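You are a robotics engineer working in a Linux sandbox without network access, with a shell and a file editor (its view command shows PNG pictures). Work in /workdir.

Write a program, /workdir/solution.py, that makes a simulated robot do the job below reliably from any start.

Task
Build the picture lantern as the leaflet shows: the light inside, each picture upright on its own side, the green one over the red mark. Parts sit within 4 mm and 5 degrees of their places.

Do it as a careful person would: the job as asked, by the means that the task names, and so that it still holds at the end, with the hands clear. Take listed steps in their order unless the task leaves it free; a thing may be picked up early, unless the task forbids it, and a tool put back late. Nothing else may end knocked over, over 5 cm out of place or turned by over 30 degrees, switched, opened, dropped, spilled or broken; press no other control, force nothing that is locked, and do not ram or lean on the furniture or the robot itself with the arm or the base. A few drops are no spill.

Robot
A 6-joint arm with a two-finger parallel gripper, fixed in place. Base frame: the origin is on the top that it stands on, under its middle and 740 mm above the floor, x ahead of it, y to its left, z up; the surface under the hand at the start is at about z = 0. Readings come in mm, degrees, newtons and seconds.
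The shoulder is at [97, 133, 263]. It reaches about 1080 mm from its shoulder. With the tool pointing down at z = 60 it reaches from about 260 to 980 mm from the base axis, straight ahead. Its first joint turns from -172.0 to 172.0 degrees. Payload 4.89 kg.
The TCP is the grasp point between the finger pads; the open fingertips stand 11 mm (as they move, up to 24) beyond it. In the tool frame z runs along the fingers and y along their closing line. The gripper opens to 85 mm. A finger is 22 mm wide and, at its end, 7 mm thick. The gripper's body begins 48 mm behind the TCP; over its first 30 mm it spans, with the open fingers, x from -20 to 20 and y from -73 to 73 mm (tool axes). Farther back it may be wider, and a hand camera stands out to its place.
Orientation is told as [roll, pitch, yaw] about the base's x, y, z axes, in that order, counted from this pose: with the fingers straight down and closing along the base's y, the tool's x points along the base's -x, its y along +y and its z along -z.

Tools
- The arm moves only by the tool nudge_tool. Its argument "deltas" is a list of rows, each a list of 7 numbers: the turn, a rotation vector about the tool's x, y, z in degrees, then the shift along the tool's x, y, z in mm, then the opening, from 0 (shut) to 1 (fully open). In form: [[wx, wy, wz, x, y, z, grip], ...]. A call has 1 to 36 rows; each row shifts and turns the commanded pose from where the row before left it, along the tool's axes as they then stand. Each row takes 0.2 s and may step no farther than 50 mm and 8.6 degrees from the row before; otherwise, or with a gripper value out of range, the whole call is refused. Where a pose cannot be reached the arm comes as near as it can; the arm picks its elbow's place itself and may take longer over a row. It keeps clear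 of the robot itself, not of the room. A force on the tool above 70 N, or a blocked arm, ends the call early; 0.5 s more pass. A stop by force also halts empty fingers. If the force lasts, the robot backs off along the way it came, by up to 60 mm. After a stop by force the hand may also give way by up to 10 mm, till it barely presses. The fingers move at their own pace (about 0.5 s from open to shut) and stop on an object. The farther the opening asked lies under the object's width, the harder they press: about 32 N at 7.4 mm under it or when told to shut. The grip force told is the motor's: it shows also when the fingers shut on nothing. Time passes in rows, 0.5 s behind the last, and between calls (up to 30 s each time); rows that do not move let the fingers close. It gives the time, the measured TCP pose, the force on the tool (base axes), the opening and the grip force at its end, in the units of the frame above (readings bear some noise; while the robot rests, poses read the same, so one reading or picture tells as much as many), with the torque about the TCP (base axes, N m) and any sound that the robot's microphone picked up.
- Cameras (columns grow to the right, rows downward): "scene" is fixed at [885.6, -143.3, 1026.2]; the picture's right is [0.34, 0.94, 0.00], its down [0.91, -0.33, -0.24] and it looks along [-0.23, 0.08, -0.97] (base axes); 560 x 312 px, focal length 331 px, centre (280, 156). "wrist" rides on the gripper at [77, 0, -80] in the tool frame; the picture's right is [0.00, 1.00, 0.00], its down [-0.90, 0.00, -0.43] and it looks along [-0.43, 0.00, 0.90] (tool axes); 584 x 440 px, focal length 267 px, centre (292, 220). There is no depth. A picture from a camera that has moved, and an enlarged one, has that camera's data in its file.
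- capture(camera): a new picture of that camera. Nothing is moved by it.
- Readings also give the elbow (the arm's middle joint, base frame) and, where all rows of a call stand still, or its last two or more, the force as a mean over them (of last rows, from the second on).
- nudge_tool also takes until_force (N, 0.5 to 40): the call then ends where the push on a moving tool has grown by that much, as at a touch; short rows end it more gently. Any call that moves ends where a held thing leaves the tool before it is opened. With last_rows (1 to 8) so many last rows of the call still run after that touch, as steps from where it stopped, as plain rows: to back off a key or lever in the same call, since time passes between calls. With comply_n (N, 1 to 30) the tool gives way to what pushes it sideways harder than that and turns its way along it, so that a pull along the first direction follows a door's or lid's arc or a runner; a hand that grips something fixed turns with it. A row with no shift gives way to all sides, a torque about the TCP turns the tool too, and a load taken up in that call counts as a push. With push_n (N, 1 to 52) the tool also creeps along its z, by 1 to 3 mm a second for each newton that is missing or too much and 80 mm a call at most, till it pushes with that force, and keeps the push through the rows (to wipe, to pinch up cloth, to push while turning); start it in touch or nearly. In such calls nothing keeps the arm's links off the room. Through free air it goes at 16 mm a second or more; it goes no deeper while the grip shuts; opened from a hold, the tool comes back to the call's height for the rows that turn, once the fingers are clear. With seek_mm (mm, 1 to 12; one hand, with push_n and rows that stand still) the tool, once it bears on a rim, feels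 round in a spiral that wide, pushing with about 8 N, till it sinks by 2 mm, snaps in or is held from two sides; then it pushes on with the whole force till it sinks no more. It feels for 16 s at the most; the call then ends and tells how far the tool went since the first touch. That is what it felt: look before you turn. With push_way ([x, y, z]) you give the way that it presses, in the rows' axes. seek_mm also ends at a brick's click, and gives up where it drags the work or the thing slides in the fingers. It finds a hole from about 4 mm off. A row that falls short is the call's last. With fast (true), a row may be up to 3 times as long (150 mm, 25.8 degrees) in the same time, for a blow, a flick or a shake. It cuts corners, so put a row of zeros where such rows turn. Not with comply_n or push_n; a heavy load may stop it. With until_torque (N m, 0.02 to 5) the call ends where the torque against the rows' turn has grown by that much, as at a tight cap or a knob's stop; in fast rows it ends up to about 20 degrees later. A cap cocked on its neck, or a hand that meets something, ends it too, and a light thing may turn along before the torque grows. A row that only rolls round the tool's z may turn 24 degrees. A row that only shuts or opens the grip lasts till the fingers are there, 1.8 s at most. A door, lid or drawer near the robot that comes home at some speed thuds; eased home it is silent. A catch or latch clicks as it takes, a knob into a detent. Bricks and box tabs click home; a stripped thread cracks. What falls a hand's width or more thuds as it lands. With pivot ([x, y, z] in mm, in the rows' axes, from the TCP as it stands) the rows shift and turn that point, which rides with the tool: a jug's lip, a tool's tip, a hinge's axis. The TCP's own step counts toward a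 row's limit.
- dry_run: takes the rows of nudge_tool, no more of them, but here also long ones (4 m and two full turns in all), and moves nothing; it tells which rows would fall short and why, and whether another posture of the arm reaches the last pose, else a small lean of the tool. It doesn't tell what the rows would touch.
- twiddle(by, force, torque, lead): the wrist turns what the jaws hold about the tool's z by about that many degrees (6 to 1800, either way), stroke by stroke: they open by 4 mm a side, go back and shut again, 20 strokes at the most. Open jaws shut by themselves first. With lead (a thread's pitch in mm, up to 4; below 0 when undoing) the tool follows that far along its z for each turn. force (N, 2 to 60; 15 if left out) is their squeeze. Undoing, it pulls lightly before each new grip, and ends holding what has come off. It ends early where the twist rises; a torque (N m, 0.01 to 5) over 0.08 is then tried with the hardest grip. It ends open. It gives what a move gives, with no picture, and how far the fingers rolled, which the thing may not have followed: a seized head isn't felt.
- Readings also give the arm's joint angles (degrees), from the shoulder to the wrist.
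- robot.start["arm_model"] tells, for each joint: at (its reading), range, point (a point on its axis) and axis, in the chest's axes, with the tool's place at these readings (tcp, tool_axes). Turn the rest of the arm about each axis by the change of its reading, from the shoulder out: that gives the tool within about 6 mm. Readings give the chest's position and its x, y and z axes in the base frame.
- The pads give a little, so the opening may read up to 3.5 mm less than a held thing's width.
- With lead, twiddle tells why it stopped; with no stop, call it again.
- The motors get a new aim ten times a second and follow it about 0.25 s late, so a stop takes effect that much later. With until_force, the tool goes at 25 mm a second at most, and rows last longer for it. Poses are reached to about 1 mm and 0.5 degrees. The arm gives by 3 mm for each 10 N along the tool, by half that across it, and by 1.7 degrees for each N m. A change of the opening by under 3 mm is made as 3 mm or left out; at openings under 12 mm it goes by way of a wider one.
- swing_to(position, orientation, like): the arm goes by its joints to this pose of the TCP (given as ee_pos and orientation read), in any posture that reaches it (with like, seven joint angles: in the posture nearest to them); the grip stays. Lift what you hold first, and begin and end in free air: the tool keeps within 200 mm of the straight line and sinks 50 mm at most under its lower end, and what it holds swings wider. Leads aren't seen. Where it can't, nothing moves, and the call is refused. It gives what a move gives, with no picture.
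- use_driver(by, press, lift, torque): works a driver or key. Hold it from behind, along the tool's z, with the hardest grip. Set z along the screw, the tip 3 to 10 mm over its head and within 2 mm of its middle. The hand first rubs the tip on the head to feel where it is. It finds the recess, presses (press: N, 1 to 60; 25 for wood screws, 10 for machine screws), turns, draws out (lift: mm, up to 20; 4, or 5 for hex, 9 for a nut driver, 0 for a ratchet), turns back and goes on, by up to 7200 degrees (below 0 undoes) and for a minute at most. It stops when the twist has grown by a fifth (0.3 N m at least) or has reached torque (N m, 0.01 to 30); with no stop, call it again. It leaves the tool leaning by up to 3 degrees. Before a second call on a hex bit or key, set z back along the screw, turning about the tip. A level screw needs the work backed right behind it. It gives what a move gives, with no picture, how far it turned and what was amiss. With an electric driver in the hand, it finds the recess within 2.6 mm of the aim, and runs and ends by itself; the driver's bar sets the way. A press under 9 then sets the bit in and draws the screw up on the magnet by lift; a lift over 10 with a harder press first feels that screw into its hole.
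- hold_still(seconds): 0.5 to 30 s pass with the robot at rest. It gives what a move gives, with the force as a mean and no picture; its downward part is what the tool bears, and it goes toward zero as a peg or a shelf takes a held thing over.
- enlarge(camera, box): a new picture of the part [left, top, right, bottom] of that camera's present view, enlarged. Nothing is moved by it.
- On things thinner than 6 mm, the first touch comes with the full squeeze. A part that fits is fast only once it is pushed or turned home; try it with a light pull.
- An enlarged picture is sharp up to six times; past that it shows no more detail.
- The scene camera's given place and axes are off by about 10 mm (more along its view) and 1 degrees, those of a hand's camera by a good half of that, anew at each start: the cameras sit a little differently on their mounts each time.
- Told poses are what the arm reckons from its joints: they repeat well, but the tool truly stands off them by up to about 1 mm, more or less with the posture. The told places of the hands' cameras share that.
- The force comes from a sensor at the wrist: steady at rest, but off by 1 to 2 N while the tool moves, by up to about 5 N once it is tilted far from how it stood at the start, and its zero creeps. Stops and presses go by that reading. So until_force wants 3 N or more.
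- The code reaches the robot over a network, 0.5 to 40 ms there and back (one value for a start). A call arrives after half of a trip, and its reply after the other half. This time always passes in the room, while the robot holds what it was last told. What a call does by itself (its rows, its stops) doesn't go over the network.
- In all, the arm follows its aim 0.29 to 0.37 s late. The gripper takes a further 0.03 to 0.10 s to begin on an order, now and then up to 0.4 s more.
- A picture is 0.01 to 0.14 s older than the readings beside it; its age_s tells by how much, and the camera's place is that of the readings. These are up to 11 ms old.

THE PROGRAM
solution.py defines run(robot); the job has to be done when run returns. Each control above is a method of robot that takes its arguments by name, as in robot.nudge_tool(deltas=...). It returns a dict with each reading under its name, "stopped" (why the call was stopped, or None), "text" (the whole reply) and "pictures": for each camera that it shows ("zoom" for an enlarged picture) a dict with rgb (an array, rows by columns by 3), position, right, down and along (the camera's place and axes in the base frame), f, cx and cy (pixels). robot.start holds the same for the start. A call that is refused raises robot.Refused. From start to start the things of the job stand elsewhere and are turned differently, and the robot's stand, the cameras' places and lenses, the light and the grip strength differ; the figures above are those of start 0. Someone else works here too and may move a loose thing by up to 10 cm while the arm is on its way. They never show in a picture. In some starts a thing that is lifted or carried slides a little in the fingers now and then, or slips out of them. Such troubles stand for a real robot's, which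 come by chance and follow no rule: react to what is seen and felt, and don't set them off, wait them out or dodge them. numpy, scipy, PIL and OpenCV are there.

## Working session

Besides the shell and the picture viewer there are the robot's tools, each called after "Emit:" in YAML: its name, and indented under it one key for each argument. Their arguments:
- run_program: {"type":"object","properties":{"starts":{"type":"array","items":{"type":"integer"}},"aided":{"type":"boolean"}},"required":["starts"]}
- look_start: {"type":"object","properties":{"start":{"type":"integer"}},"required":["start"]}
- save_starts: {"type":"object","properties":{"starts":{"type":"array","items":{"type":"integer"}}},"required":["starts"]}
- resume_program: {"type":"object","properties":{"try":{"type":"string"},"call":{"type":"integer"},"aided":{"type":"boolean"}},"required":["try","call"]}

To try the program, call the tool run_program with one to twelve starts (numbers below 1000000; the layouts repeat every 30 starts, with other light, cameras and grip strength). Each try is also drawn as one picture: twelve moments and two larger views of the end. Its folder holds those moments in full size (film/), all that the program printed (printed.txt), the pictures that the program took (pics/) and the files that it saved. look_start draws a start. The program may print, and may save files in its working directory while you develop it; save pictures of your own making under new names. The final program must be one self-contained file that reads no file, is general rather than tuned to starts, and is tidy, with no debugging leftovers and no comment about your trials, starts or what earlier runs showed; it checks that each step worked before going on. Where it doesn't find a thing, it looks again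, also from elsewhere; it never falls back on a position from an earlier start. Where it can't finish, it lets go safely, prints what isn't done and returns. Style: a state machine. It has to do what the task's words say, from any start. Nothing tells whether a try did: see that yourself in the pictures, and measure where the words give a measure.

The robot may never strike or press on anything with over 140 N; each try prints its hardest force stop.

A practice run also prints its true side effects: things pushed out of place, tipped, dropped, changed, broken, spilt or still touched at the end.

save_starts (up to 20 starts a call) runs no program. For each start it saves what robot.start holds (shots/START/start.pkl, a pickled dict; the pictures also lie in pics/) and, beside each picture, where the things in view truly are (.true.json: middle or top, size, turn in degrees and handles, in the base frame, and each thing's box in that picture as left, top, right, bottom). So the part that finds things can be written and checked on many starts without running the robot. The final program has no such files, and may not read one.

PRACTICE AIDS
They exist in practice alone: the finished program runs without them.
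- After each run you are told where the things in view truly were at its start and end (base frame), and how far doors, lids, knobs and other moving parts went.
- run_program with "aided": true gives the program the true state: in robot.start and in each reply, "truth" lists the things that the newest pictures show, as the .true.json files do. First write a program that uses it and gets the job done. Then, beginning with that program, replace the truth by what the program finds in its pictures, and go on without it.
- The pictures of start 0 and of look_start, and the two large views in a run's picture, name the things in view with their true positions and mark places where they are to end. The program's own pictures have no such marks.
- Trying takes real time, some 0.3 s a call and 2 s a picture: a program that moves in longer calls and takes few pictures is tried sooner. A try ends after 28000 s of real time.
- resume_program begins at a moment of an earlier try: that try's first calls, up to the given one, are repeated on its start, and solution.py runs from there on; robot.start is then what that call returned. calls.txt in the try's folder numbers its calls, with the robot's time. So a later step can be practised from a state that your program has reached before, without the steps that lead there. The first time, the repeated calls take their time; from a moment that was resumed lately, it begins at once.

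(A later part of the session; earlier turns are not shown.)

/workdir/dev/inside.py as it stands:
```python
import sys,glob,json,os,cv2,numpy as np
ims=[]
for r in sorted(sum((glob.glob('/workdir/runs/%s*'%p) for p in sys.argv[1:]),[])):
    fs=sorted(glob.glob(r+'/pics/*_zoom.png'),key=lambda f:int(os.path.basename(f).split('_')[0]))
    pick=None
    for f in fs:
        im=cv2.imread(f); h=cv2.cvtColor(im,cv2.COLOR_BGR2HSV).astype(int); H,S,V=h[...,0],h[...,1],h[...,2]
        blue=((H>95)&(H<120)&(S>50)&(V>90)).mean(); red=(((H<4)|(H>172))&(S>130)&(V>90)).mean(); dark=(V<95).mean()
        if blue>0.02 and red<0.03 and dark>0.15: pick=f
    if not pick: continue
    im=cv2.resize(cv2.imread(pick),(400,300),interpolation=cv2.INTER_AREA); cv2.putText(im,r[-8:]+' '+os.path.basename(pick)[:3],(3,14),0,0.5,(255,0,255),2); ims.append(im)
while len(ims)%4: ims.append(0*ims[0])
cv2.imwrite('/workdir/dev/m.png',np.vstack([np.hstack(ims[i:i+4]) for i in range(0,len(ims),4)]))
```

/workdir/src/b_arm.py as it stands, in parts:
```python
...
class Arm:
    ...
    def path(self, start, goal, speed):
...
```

View /workdir/dev/m.png

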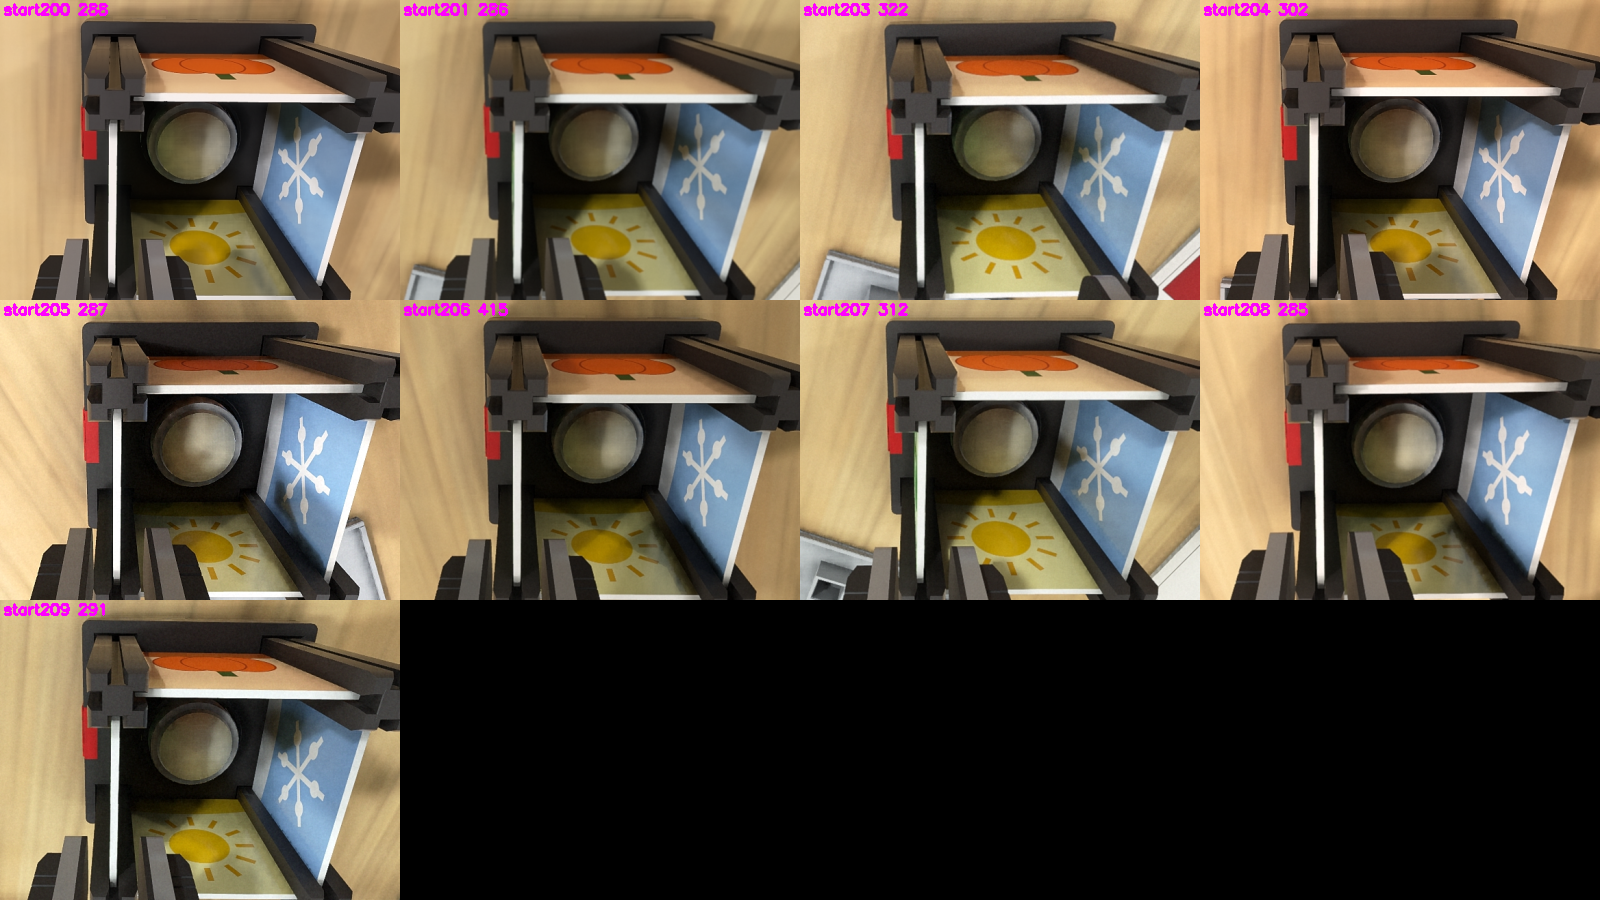

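```bash
cd /workdir && ls runs/034_start203/pics | grep png | tail -24 | tr '\n' ' '; ls pics | head -20; python3 - <<'EOF'
import glob,os,cv2,numpy as np
fs=sorted(glob.glob('/workdir/runs/034_start203/pics/*.png'),key=lambda f:int(os.path.basename(f).split('_')[0]))
fs=[f for f in fs if int(os.path.basename(f).split('_')[0])>=290][:16]
ims=[]
for f in fs:
    im=cv2.resize(cv2.imread(f),(400,300),interpolation=cv2.INTER_AREA); cv2.putText(im,os.path.basename(f),(3,14),0,0.5,(255,0,255),2); ims.append(im)
while len(ims)%4: ims.append(0*ims[0])
cv2.imwrite('/workdir/dev/m.png',np.vstack([np.hstack(ims[i:i+4]) for i in range(0,len(ims),4)]))
EOF
```

```text
276_wrist.png 279_zoom.png 282_zoom.png 285_zoom.png 289_zoom.png 292_zoom.png 295_zoom.png 298_zoom.png 301_zoom.png 311_zoom.png 312_zoom.png 322_zoom.png 325_zoom.png 327_zoom.png 339_wrist.png 342_zoom.png 345_zoom.png 348_zoom.png 352_zoom.png 354_zoom.png 363_zoom.png 364_zoom.png 375_zoom.png 377_wrist.png 
```

View /workdir/dev/m.png

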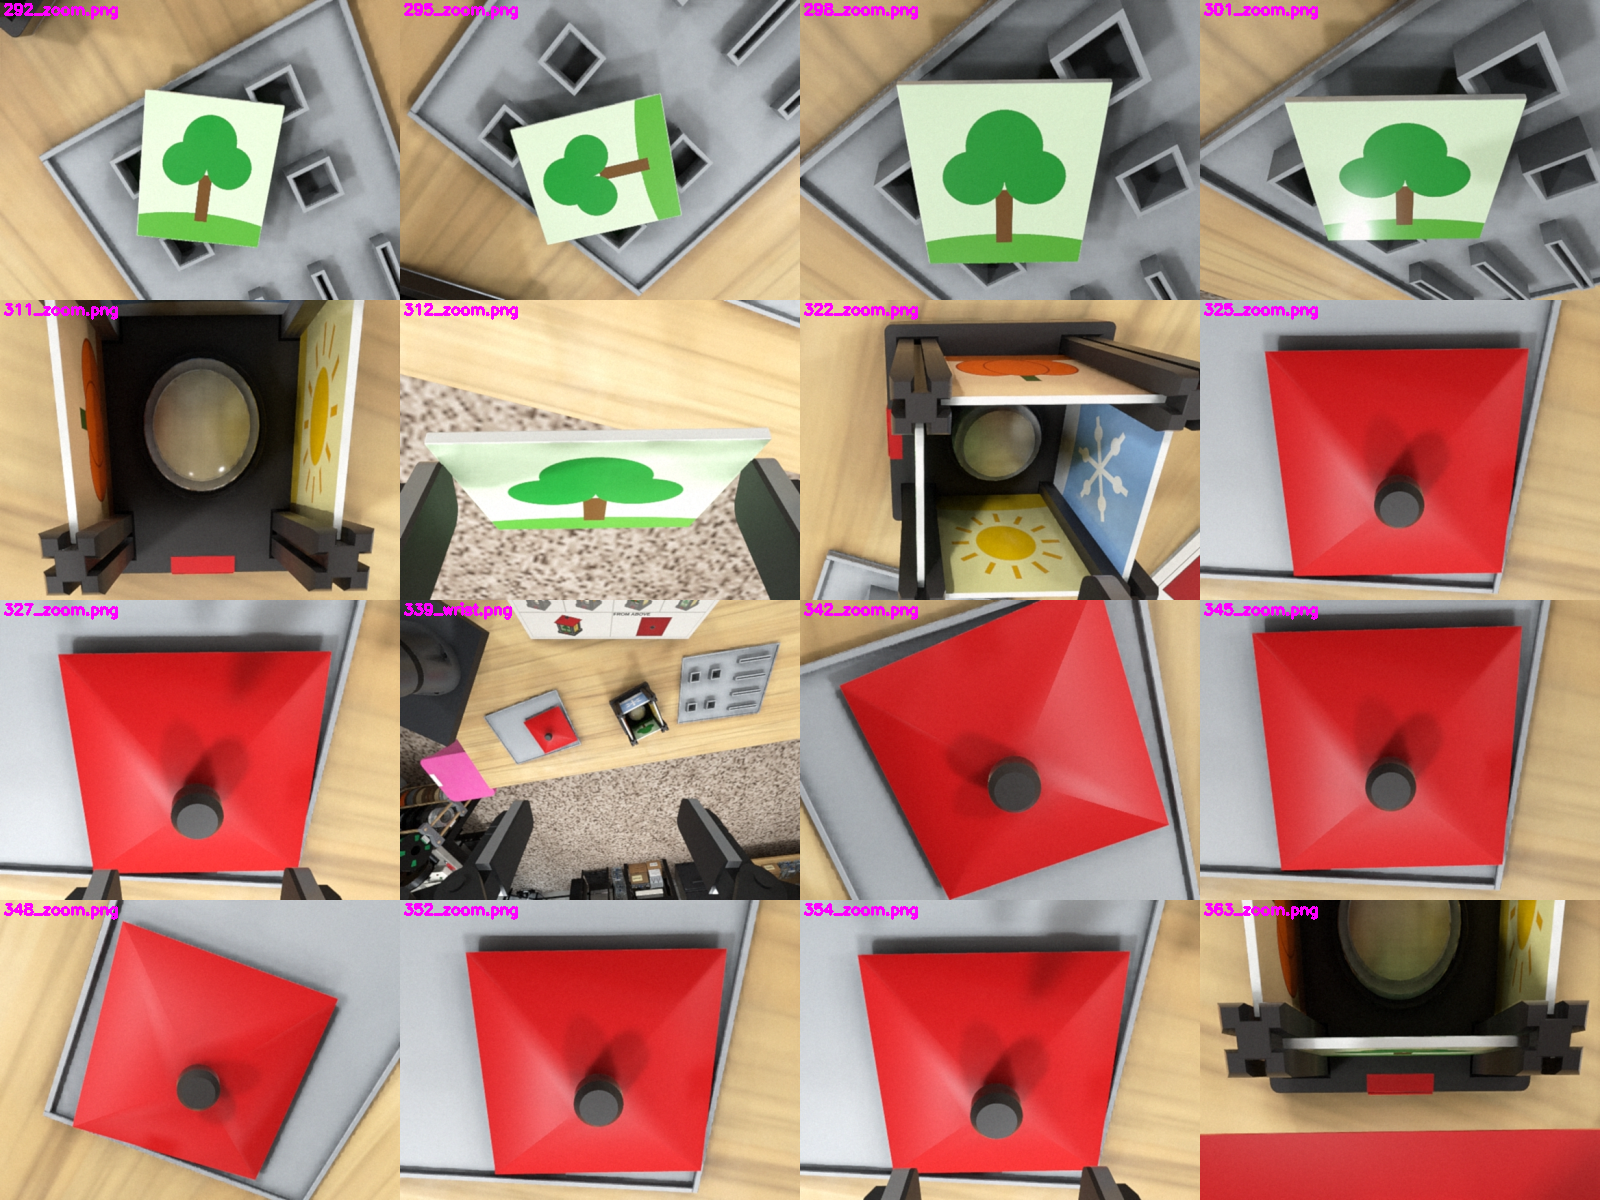

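Emit:
run_program:
  starts: [210,211,212,213,214,215,216,217,218,219,232]

```text
start 210: the program ran to its end; ended at 482 s after 282 calls; force stops 0; side effects: none; picture: runs/035_start210/film.png
truly, at the start (base frame, mm): lantern base middle [600.0, -44.0, 17.0], turned 39.0 degrees; puck light middle [696.0, -160.0, 13.0], turned -117.0 degrees; lantern roof middle [309.0, -262.0, 34.0], turned 37.0 degrees; grooved post middle [679.0, 156.0, 64.0], turned 45.0 degrees; picture panel middle [809.0, 253.0, 49.0], turned 45.0 degrees; grooved post middle [720.0, 197.0, 64.0], turned 45.0 degrees; picture panel middle [874.0, 188.0, 49.0], turned 45.0 degrees; grooved post middle [742.0, 92.0, 64.0], turned 45.0 degrees; picture panel middle [776.0, 286.0, 49.0], turned 45.0 degrees; grooved post middle [783.0, 133.0, 64.0], turned 45.0 degrees; picture panel middle [840.0, 222.0, 49.0], turned 45.0 degrees; leaflet middle [394.0, 178.0, 133.0], turned 40.0 degrees; lantern panel tray middle [778.0, 191.0, 11.0], turned 45.0 degrees
truly, at the end (base frame, mm): lantern base middle [600.0, -44.0, 17.0], turned 39.0 degrees; lantern roof middle [600.0, -44.0, 148.0], turned 39.0 degrees; grooved post middle [593.0, -107.0, 66.0], turned -51.0 degrees; picture panel middle [571.0, -9.0, 71.0], turned -141.0 degrees; grooved post middle [663.0, -50.0, 66.0], turned -51.0 degrees; grooved post middle [537.0, -37.0, 66.0], turned -141.0 degrees; grooved post middle [606.0, 19.0, 66.0], turned 129.0 degrees; picture panel middle [628.0, -78.0, 71.0], turned 39.0 degrees; leaflet middle [389.0, 184.0, 133.0], turned 40.0 degrees
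The lantern is built.

start 211: the program ran to its end; ended at 482 s after 280 calls; force stops 0; side effects: none; picture: runs/035_start211/film.png
truly, at the start (base frame, mm): lantern base middle [589.0, 12.0, 17.0], turned 34.0 degrees; puck light middle [689.0, -153.0, 13.0], turned -67.0 degrees; lantern roof middle [321.0, -252.0, 34.0], turned 38.0 degrees; grooved post middle [691.0, 164.0, 64.0], turned 45.0 degrees; picture panel middle [821.0, 262.0, 49.0], turned 45.0 degrees; grooved post middle [732.0, 205.0, 64.0], turned 45.0 degrees; picture panel middle [886.0, 197.0, 49.0], turned 45.0 degrees; grooved post middle [755.0, 101.0, 64.0], turned 45.0 degrees; picture panel middle [788.0, 294.0, 49.0], turned 45.0 degrees; grooved post middle [796.0, 142.0, 64.0], turned 45.0 degrees; picture panel middle [852.0, 231.0, 49.0], turned 45.0 degrees; leaflet middle [374.0, 149.0, 133.0], turned 50.0 degrees; lantern panel tray middle [790.0, 200.0, 11.0], turned 45.0 degrees
truly, at the end (base frame, mm): lantern base middle [589.0, 12.0, 17.0], turned 34.0 degrees; lantern roof middle [589.0, 12.0, 148.0], turned 34.0 degrees; grooved post middle [577.0, -51.0, 66.0], turned -56.0 degrees; picture panel middle [564.0, 49.0, 71.0], turned -146.0 degrees; grooved post middle [652.0, 0.0, 66.0], turned -56.0 degrees; grooved post middle [526.0, 24.0, 66.0], turned -145.0 degrees; grooved post middle [601.0, 74.0, 66.0], turned 34.0 degrees; picture panel middle [615.0, -25.0, 71.0], turned 35.0 degrees; leaflet middle [369.0, 153.0, 133.0], turned 50.0 degrees
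The lantern is built.

start 212: the program ran to its end; ended at 660 s after 375 calls; force stops 0; side effects: none; picture: runs/035_start212/film.png
truly, at the start (base frame, mm): lantern base middle [562.0, -37.0, 17.0], turned 65.0 degrees; puck light middle [354.0, -204.0, 17.0], turned 62.0 degrees; lantern roof middle [269.0, -296.0, 34.0], turned 40.0 degrees; grooved post middle [652.0, 122.0, 64.0], turned 48.0 degrees; picture panel middle [776.0, 227.0, 49.0], turned 48.0 degrees; grooved post middle [690.0, 165.0, 64.0], turned 48.0 degrees; picture panel middle [845.0, 166.0, 49.0], turned 48.0 degrees; grooved post middle [719.0, 62.0, 64.0], turned 48.0 degrees; picture panel middle [741.0, 257.0, 49.0], turned 48.0 degrees; grooved post middle [758.0, 105.0, 64.0], turned 48.0 degrees; picture panel middle [809.0, 198.0, 49.0], turned 48.0 degrees; leaflet middle [358.0, 181.0, 133.0], turned 53.0 degrees; lantern panel tray middle [749.0, 163.0, 11.0], turned 48.0 degrees
truly, at the end (base frame, mm): lantern base middle [562.0, -37.0, 17.0], turned 65.0 degrees; lantern roof middle [562.0, -36.0, 148.0], turned 65.0 degrees; picture panel middle [521.0, -18.0, 71.0], turned -115.0 degrees; grooved post middle [621.0, -15.0, 66.0], turned 65.0 degrees; grooved post middle [502.0, -59.0, 66.0], turned -115.0 degrees; picture panel middle [580.0, 4.0, 71.0], turned -25.0 degrees; grooved post middle [540.0, 23.0, 66.0], turned 155.0 degrees; leaflet middle [363.0, 180.0, 133.0], turned 52.0 degrees
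CARRY (green picture): a move ended early (stopped in row 16: the held thing left the tool; the commanded pose is now the measured one)
CARRY (green picture): a move ended early (stopped in row 6: the held thing left the tool; the commanded pose is now the measured one)
The lantern is built.

start 213: the program ran to its end; ended at 482 s after 281 calls; force stops 0; side effects: none; picture: runs/035_start213/film.png
truly, at the start (base frame, mm): lantern base middle [605.0, 10.0, 17.0], turned 42.0 degrees; puck light middle [634.0, -188.0, 13.0], turned 104.0 degrees; lantern roof middle [341.0, -279.0, 34.0], turned 62.0 degrees; grooved post middle [700.0, 178.0, 64.0], turned 48.0 degrees; picture panel middle [825.0, 283.0, 49.0], turned 48.0 degrees; grooved post middle [739.0, 221.0, 64.0], turned 48.0 degrees; picture panel middle [893.0, 222.0, 49.0], turned 48.0 degrees; grooved post middle [768.0, 118.0, 64.0], turned 48.0 degrees; picture panel middle [790.0, 313.0, 49.0], turned 48.0 degrees; grooved post middle [806.0, 161.0, 64.0], turned 48.0 degrees; picture panel middle [857.0, 254.0, 49.0], turned 48.0 degrees; leaflet middle [374.0, 169.0, 133.0], turned 39.0 degrees; lantern panel tray middle [797.0, 219.0, 11.0], turned 48.0 degrees
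truly, at the end (base frame, mm): lantern base middle [605.0, 10.0, 17.0], turned 42.0 degrees; lantern roof middle [605.0, 10.0, 148.0], turned 42.0 degrees; picture panel middle [574.0, 43.0, 71.0], turned -138.0 degrees; grooved post middle [541.0, 13.0, 66.0], turned -138.0 degrees; grooved post middle [608.0, 73.0, 66.0], turned 132.0 degrees; leaflet middle [373.0, 171.0, 133.0], turned 39.0 degrees
The lantern is built.

start 214: the program ran to its end; ended at 489 s after 297 calls; force stops 0; side effects: none; picture: runs/035_start214/film.png
truly, at the start (base frame, mm): lantern base middle [682.0, 62.0, 17.0], turned 81.0 degrees; puck light middle [711.0, -133.0, 13.0], turned 92.0 degrees; lantern roof middle [411.0, -199.0, 34.0], turned 46.0 degrees; grooved post middle [755.0, 234.0, 64.0], turned 43.0 degrees; picture panel middle [889.0, 326.0, 49.0], turned 43.0 degrees; grooved post middle [798.0, 273.0, 64.0], turned 43.0 degrees; picture panel middle [952.0, 259.0, 49.0], turned 43.0 degrees; grooved post middle [816.0, 168.0, 64.0], turned 43.0 degrees; picture panel middle [858.0, 360.0, 49.0], turned 43.0 degrees; grooved post middle [859.0, 207.0, 64.0], turned 43.0 degrees; picture panel middle [919.0, 294.0, 49.0], turned 43.0 degrees; leaflet middle [454.0, 234.0, 133.0], turned 39.0 degrees
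truly, at the end (base frame, mm): lantern base middle [682.0, 62.0, 17.0], turned 81.0 degrees; lantern roof middle [682.0, 62.0, 148.0], turned 81.0 degrees; grooved post middle [719.0, 10.0, 66.0], turned -9.0 degrees; picture panel middle [638.0, 69.0, 71.0], turned -99.0 degrees; grooved post middle [733.0, 99.0, 66.0], turned -9.0 degrees; grooved post middle [630.0, 25.0, 66.0], turned -99.0 degrees; picture panel middle [689.0, 106.0, 71.0], turned -9.0 degrees; grooved post middle [644.0, 113.0, 66.0], turned 81.0 degrees; picture panel middle [726.0, 54.0, 71.0], turned 81.0 degrees; leaflet middle [454.0, 236.0, 133.0], turned 38.0 degrees; label printer lid middle [243.0, 648.0, 279.0], turned to -0.0 degrees (shut 0.0, open 92.0); label printer middle [216.0, 672.0, 195.0], turned -135.0 degrees
truly, parts that move: label printer lid turns from 0 (shut) to 92 (open) degrees: -0 at the start, -0 to -0 on the way, -0 at the end
The lantern is built.

start 215: the program ran to its end; ended at 522 s after 314 calls; force stops 0; side effects: none; picture: runs/035_start215/film.png
truly, at the start (base frame, mm): lantern base middle [604.0, 51.0, 17.0], turned 53.0 degrees; puck light middle [454.0, -134.0, 17.0], turned 64.0 degrees; lantern roof middle [330.0, -197.0, 34.0], turned 35.0 degrees; grooved post middle [679.0, 226.0, 64.0], turned 45.0 degrees; picture panel middle [809.0, 324.0, 49.0], turned 45.0 degrees; grooved post middle [720.0, 267.0, 64.0], turned 45.0 degrees; picture panel middle [874.0, 259.0, 49.0], turned 45.0 degrees; grooved post middle [742.0, 163.0, 64.0], turned 45.0 degrees; picture panel middle [776.0, 357.0, 49.0], turned 45.0 degrees; grooved post middle [783.0, 204.0, 64.0], turned 45.0 degrees; picture panel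 middle [840.0, 293.0, 49.0], turned 45.0 degrees; lantern roof tray middle [366.0, -171.0, 5.0], turned 35.0 degrees; leaflet middle [401.0, 256.0, 133.0], turned 34.0 degrees
truly, at the end (base frame, mm): lantern base middle [604.0, 51.0, 17.0], turned 53.0 degrees; lantern roof middle [604.0, 51.0, 148.0], turned 53.0 degrees; picture panel middle [569.0, 78.0, 71.0], turned -127.0 degrees; grooved post middle [541.0, 42.0, 66.0], turned -127.0 degrees; grooved post middle [596.0, 114.0, 66.0], turned 53.0 degrees; leaflet middle [399.0, 259.0, 133.0], turned 34.0 degrees
CARRY (blue picture): a move ended early (stopped in row 9: the held thing left the tool; the commanded pose is now the measured one)
The lantern is built.

start 216: the program ran to its end; ended at 461 s after 281 calls; force stops 0; side effects: none; picture: runs/035_start216/film.png
truly, at the start (base frame, mm): lantern base middle [598.0, 7.0, 17.0], turned 16.0 degrees; puck light middle [436.0, -32.0, 13.0], turned 150.0 degrees; lantern roof middle [317.0, -245.0, 34.0], turned 48.0 degrees; grooved post middle [679.0, 156.0, 64.0], turned 45.0 degrees; picture panel middle [809.0, 253.0, 49.0], turned 45.0 degrees; grooved post middle [720.0, 197.0, 64.0], turned 45.0 degrees; picture panel middle [874.0, 188.0, 49.0], turned 45.0 degrees; grooved post middle [742.0, 92.0, 64.0], turned 45.0 degrees; picture panel middle [776.0, 286.0, 49.0], turned 45.0 degrees; grooved post middle [783.0, 133.0, 64.0], turned 45.0 degrees; picture panel middle [840.0, 222.0, 49.0], turned 45.0 degrees; leaflet middle [397.0, 194.0, 133.0], turned 41.0 degrees; label printer lid middle [172.0, 577.0, 279.0], turned to -0.0 degrees (shut 0.0, open 92.0); label printer middle [145.0,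 601.0, 195.0], turned -135.0 degrees
truly, at the end (base frame, mm): lantern base middle [598.0, 7.0, 17.0], turned 16.0 degrees; lantern roof middle [599.0, 7.0, 148.0], turned 106.0 degrees; grooved post middle [568.0, -49.0, 66.0], turned -74.0 degrees; picture panel middle [585.0, 49.0, 71.0], turned -164.0 degrees; grooved post middle [654.0, -24.0, 66.0], turned 16.0 degrees; picture panel middle [556.0, -6.0, 71.0], turned -74.0 degrees; grooved post middle [543.0, 37.0, 66.0], turned 106.0 degrees; picture panel middle [642.0, 18.0, 71.0], turned 106.0 degrees; grooved post middle [629.0, 62.0, 66.0], turned 107.0 degrees; leaflet middle [396.0, 195.0, 133.0], turned 41.0 degrees; label printer lid middle [172.0, 577.0, 279.0], turned to -0.0 degrees (shut 0.0, open 92.0); label printer middle [145.0, 601.0, 195.0], turned -135.0 degrees
truly, parts that move: label printer lid turns from 0 (shut) to 92 (open) degrees: -0 at the start, -0 to -0 on the way, -0 at the end
The lantern is built.

start 217: the program ran to its end; ended at 427 s after 265 calls; force stops 0; side effects: none; picture: runs/035_start217/film.png
truly, at the start (base frame, mm): lantern base middle [598.0, 86.0, 17.0], turned 75.0 degrees; puck light middle [462.0, -60.0, 17.0], turned 4.0 degrees; lantern roof middle [365.0, -145.0, 34.0], turned 50.0 degrees; grooved post middle [737.0, 300.0, 64.0], turned 38.0 degrees; picture panel middle [878.0, 381.0, 49.0], turned 38.0 degrees; grooved post middle [782.0, 335.0, 64.0], turned 38.0 degrees; picture panel middle [934.0, 309.0, 49.0], turned 38.0 degrees; grooved post middle [792.0, 229.0, 64.0], turned 38.0 degrees; picture panel middle [849.0, 417.0, 49.0], turned 38.0 degrees; grooved post middle [838.0, 265.0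, 64.0], turned 38.0 degrees; picture panel middle [905.0, 346.0, 49.0], turned 38.0 degrees; leaflet middle [446.0, 316.0, 133.0], turned 51.0 degrees; label printer lid middle [208.0, 683.0, 279.0], turned to -0.0 degrees (shut 0.0, open 92.0); label printer middle [180.0, 707.0, 195.0], turned -135.0 degrees
truly, at the end (base frame, mm): lantern base middle [598.0, 86.0, 17.0], turned 75.0 degrees; lantern roof middle [599.0, 86.0, 148.0], turned 75.0 degrees; grooved post middle [631.0, 31.0, 66.0], turned -15.0 degrees; picture panel middle [588.0, 42.0, 71.0], turned -15.0 degrees; grooved post middle [543.0, 54.0, 66.0], turned -105.0 degrees; leaflet middle [446.0, 316.0, 133.0], turned 51.0 degrees; lantern roof tray middle [394.0, -111.0, 5.0], turned 50.0 degrees; lantern panel tray middle [839.0, 324.0, 11.0], turned 38.0 degrees
truly, parts that move: label printer lid turns from 0 (shut) to 92 (open) degrees: -0 at the start, -0 to -0 on the way, -0 at the end
The lantern is built.

start 218: the program ran to its end; ended at 468 s after 284 calls; force stops 0; side effects: none; picture: runs/035_start218/film.png
truly, at the start (base frame, mm): lantern base middle [467.0, -297.0, 17.0], turned 23.0 degrees; puck light middle [652.0, -485.0, 13.0], turned 73.0 degrees; lantern roof middle [139.0, -298.0, 34.0], turned -4.0 degrees; grooved post middle [697.0, -276.0, 64.0], turned 1.0 degrees; picture panel middle [858.0, -295.0, 49.0], turned 1.0 degrees; grooved post middle [755.0, -274.0, 64.0], turned 1.0 degrees; picture panel middle [860.0, -387.0, 49.0], turned 1.0 degrees; grooved post middle [699.0, -366.0, 64.0], turned 1.0 degrees; picture panel middle [857.0, -249.0, 49.0], turned 1.0 degrees; grooved post middle [757.0, -364.0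, 64.0], turned 1.0 degrees; picture panel middle [859.0, -339.0, 49.0], turned 1.0 degrees; lantern roof tray middle [184.0, -301.0, 5.0], turned -4.0 degrees
truly, at the end (base frame, mm): lantern base middle [467.0, -297.0, 17.0], turned 23.0 degrees; lantern roof middle [466.0, -297.0, 148.0], turned 23.0 degrees; picture panel middle [449.0, -256.0, 71.0], turned -157.0 degrees; grooved post middle [526.0, -320.0, 66.0], turned -67.0 degrees; picture panel middle [509.0, -279.0, 71.0], turned 113.0 degrees; grooved post middle [490.0, -238.0, 66.0], turned 24.0 degrees; label printer lid middle [630.0, 386.0, 279.0], turned to -0.0 degrees (shut 0.0, open 92.0); leaflet middle [518.0, -18.0, 133.0], turned 7.0 degrees; label printer middle [627.0, 422.0, 195.0], turned -180.0 degrees
truly, parts that move: label printer lid turns from 0 (shut) to 92 (open) degrees: -0 at the start, -0 to -0 on the way, -0 at the end
The lantern is built.

start 219: the simulator could not run this start; take another

start 232: the program ran to its end; ended at 475 s after 282 calls; force stops 0; side effects: none; picture: runs/035_start232/film.png
truly, at the start (base frame, mm): lantern base middle [517.0, -71.0, 17.0], turned 38.0 degrees; puck light middle [420.0, -254.0, 17.0], turned -34.0 degrees; lantern roof middle [296.0, -318.0, 34.0], turned 58.0 degrees; grooved post middle [651.0, 135.0, 64.0], turned 43.0 degrees; picture panel middle [784.0, 228.0, 49.0], turned 43.0 degrees; grooved post middle [693.0, 174.0, 64.0], turned 43.0 degrees; picture panel middle [847.0, 160.0, 49.0], turned 43.0 degrees; grooved post middle [712.0, 69.0, 64.0], turned 43.0 degrees; picture panel middle [753.0, 261.0, 49.0], turned 43.0 degrees; grooved post middle [755.0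, 108.0, 64.0], turned 43.0 degrees; picture panel middle [814.0, 196.0, 49.0], turned 43.0 degrees; leaflet middle [371.0, 171.0, 133.0], turned 33.0 degrees; lantern panel tray middle [751.0, 167.0, 11.0], turned 43.0 degrees
truly, at the end (base frame, mm): lantern base middle [517.0, -71.0, 17.0], turned 38.0 degrees; lantern roof middle [517.0, -71.0, 148.0], turned 38.0 degrees; grooved post middle [509.0, -134.0, 66.0], turned -52.0 degrees; picture panel middle [489.0, -35.0, 71.0], turned -142.0 degrees; picture panel middle [482.0, -98.0, 71.0], turned -52.0 degrees; grooved post middle [454.0, -63.0, 66.0], turned -142.0 degrees; grooved post middle [524.0, -7.0, 66.0], turned 128.0 degrees; leaflet middle [371.0, 175.0, 133.0], turned 33.0 degrees; label printer lid middle [137.0, 542.0, 279.0], turned to -0.0 degrees (shut 0.0, open 92.0); label printer middle [110.0, 566.0, 195.0], turned -135.0 degrees
truly, parts that move: label printer lid turns from 0 (shut) to 92 (open) degrees: -0 at the start, -0 to -0 on the way, -0 at the end
The lantern is built.
```

```bash
cd /workdir && python3 dev/inside.py 035
```

```text
(no output)
```

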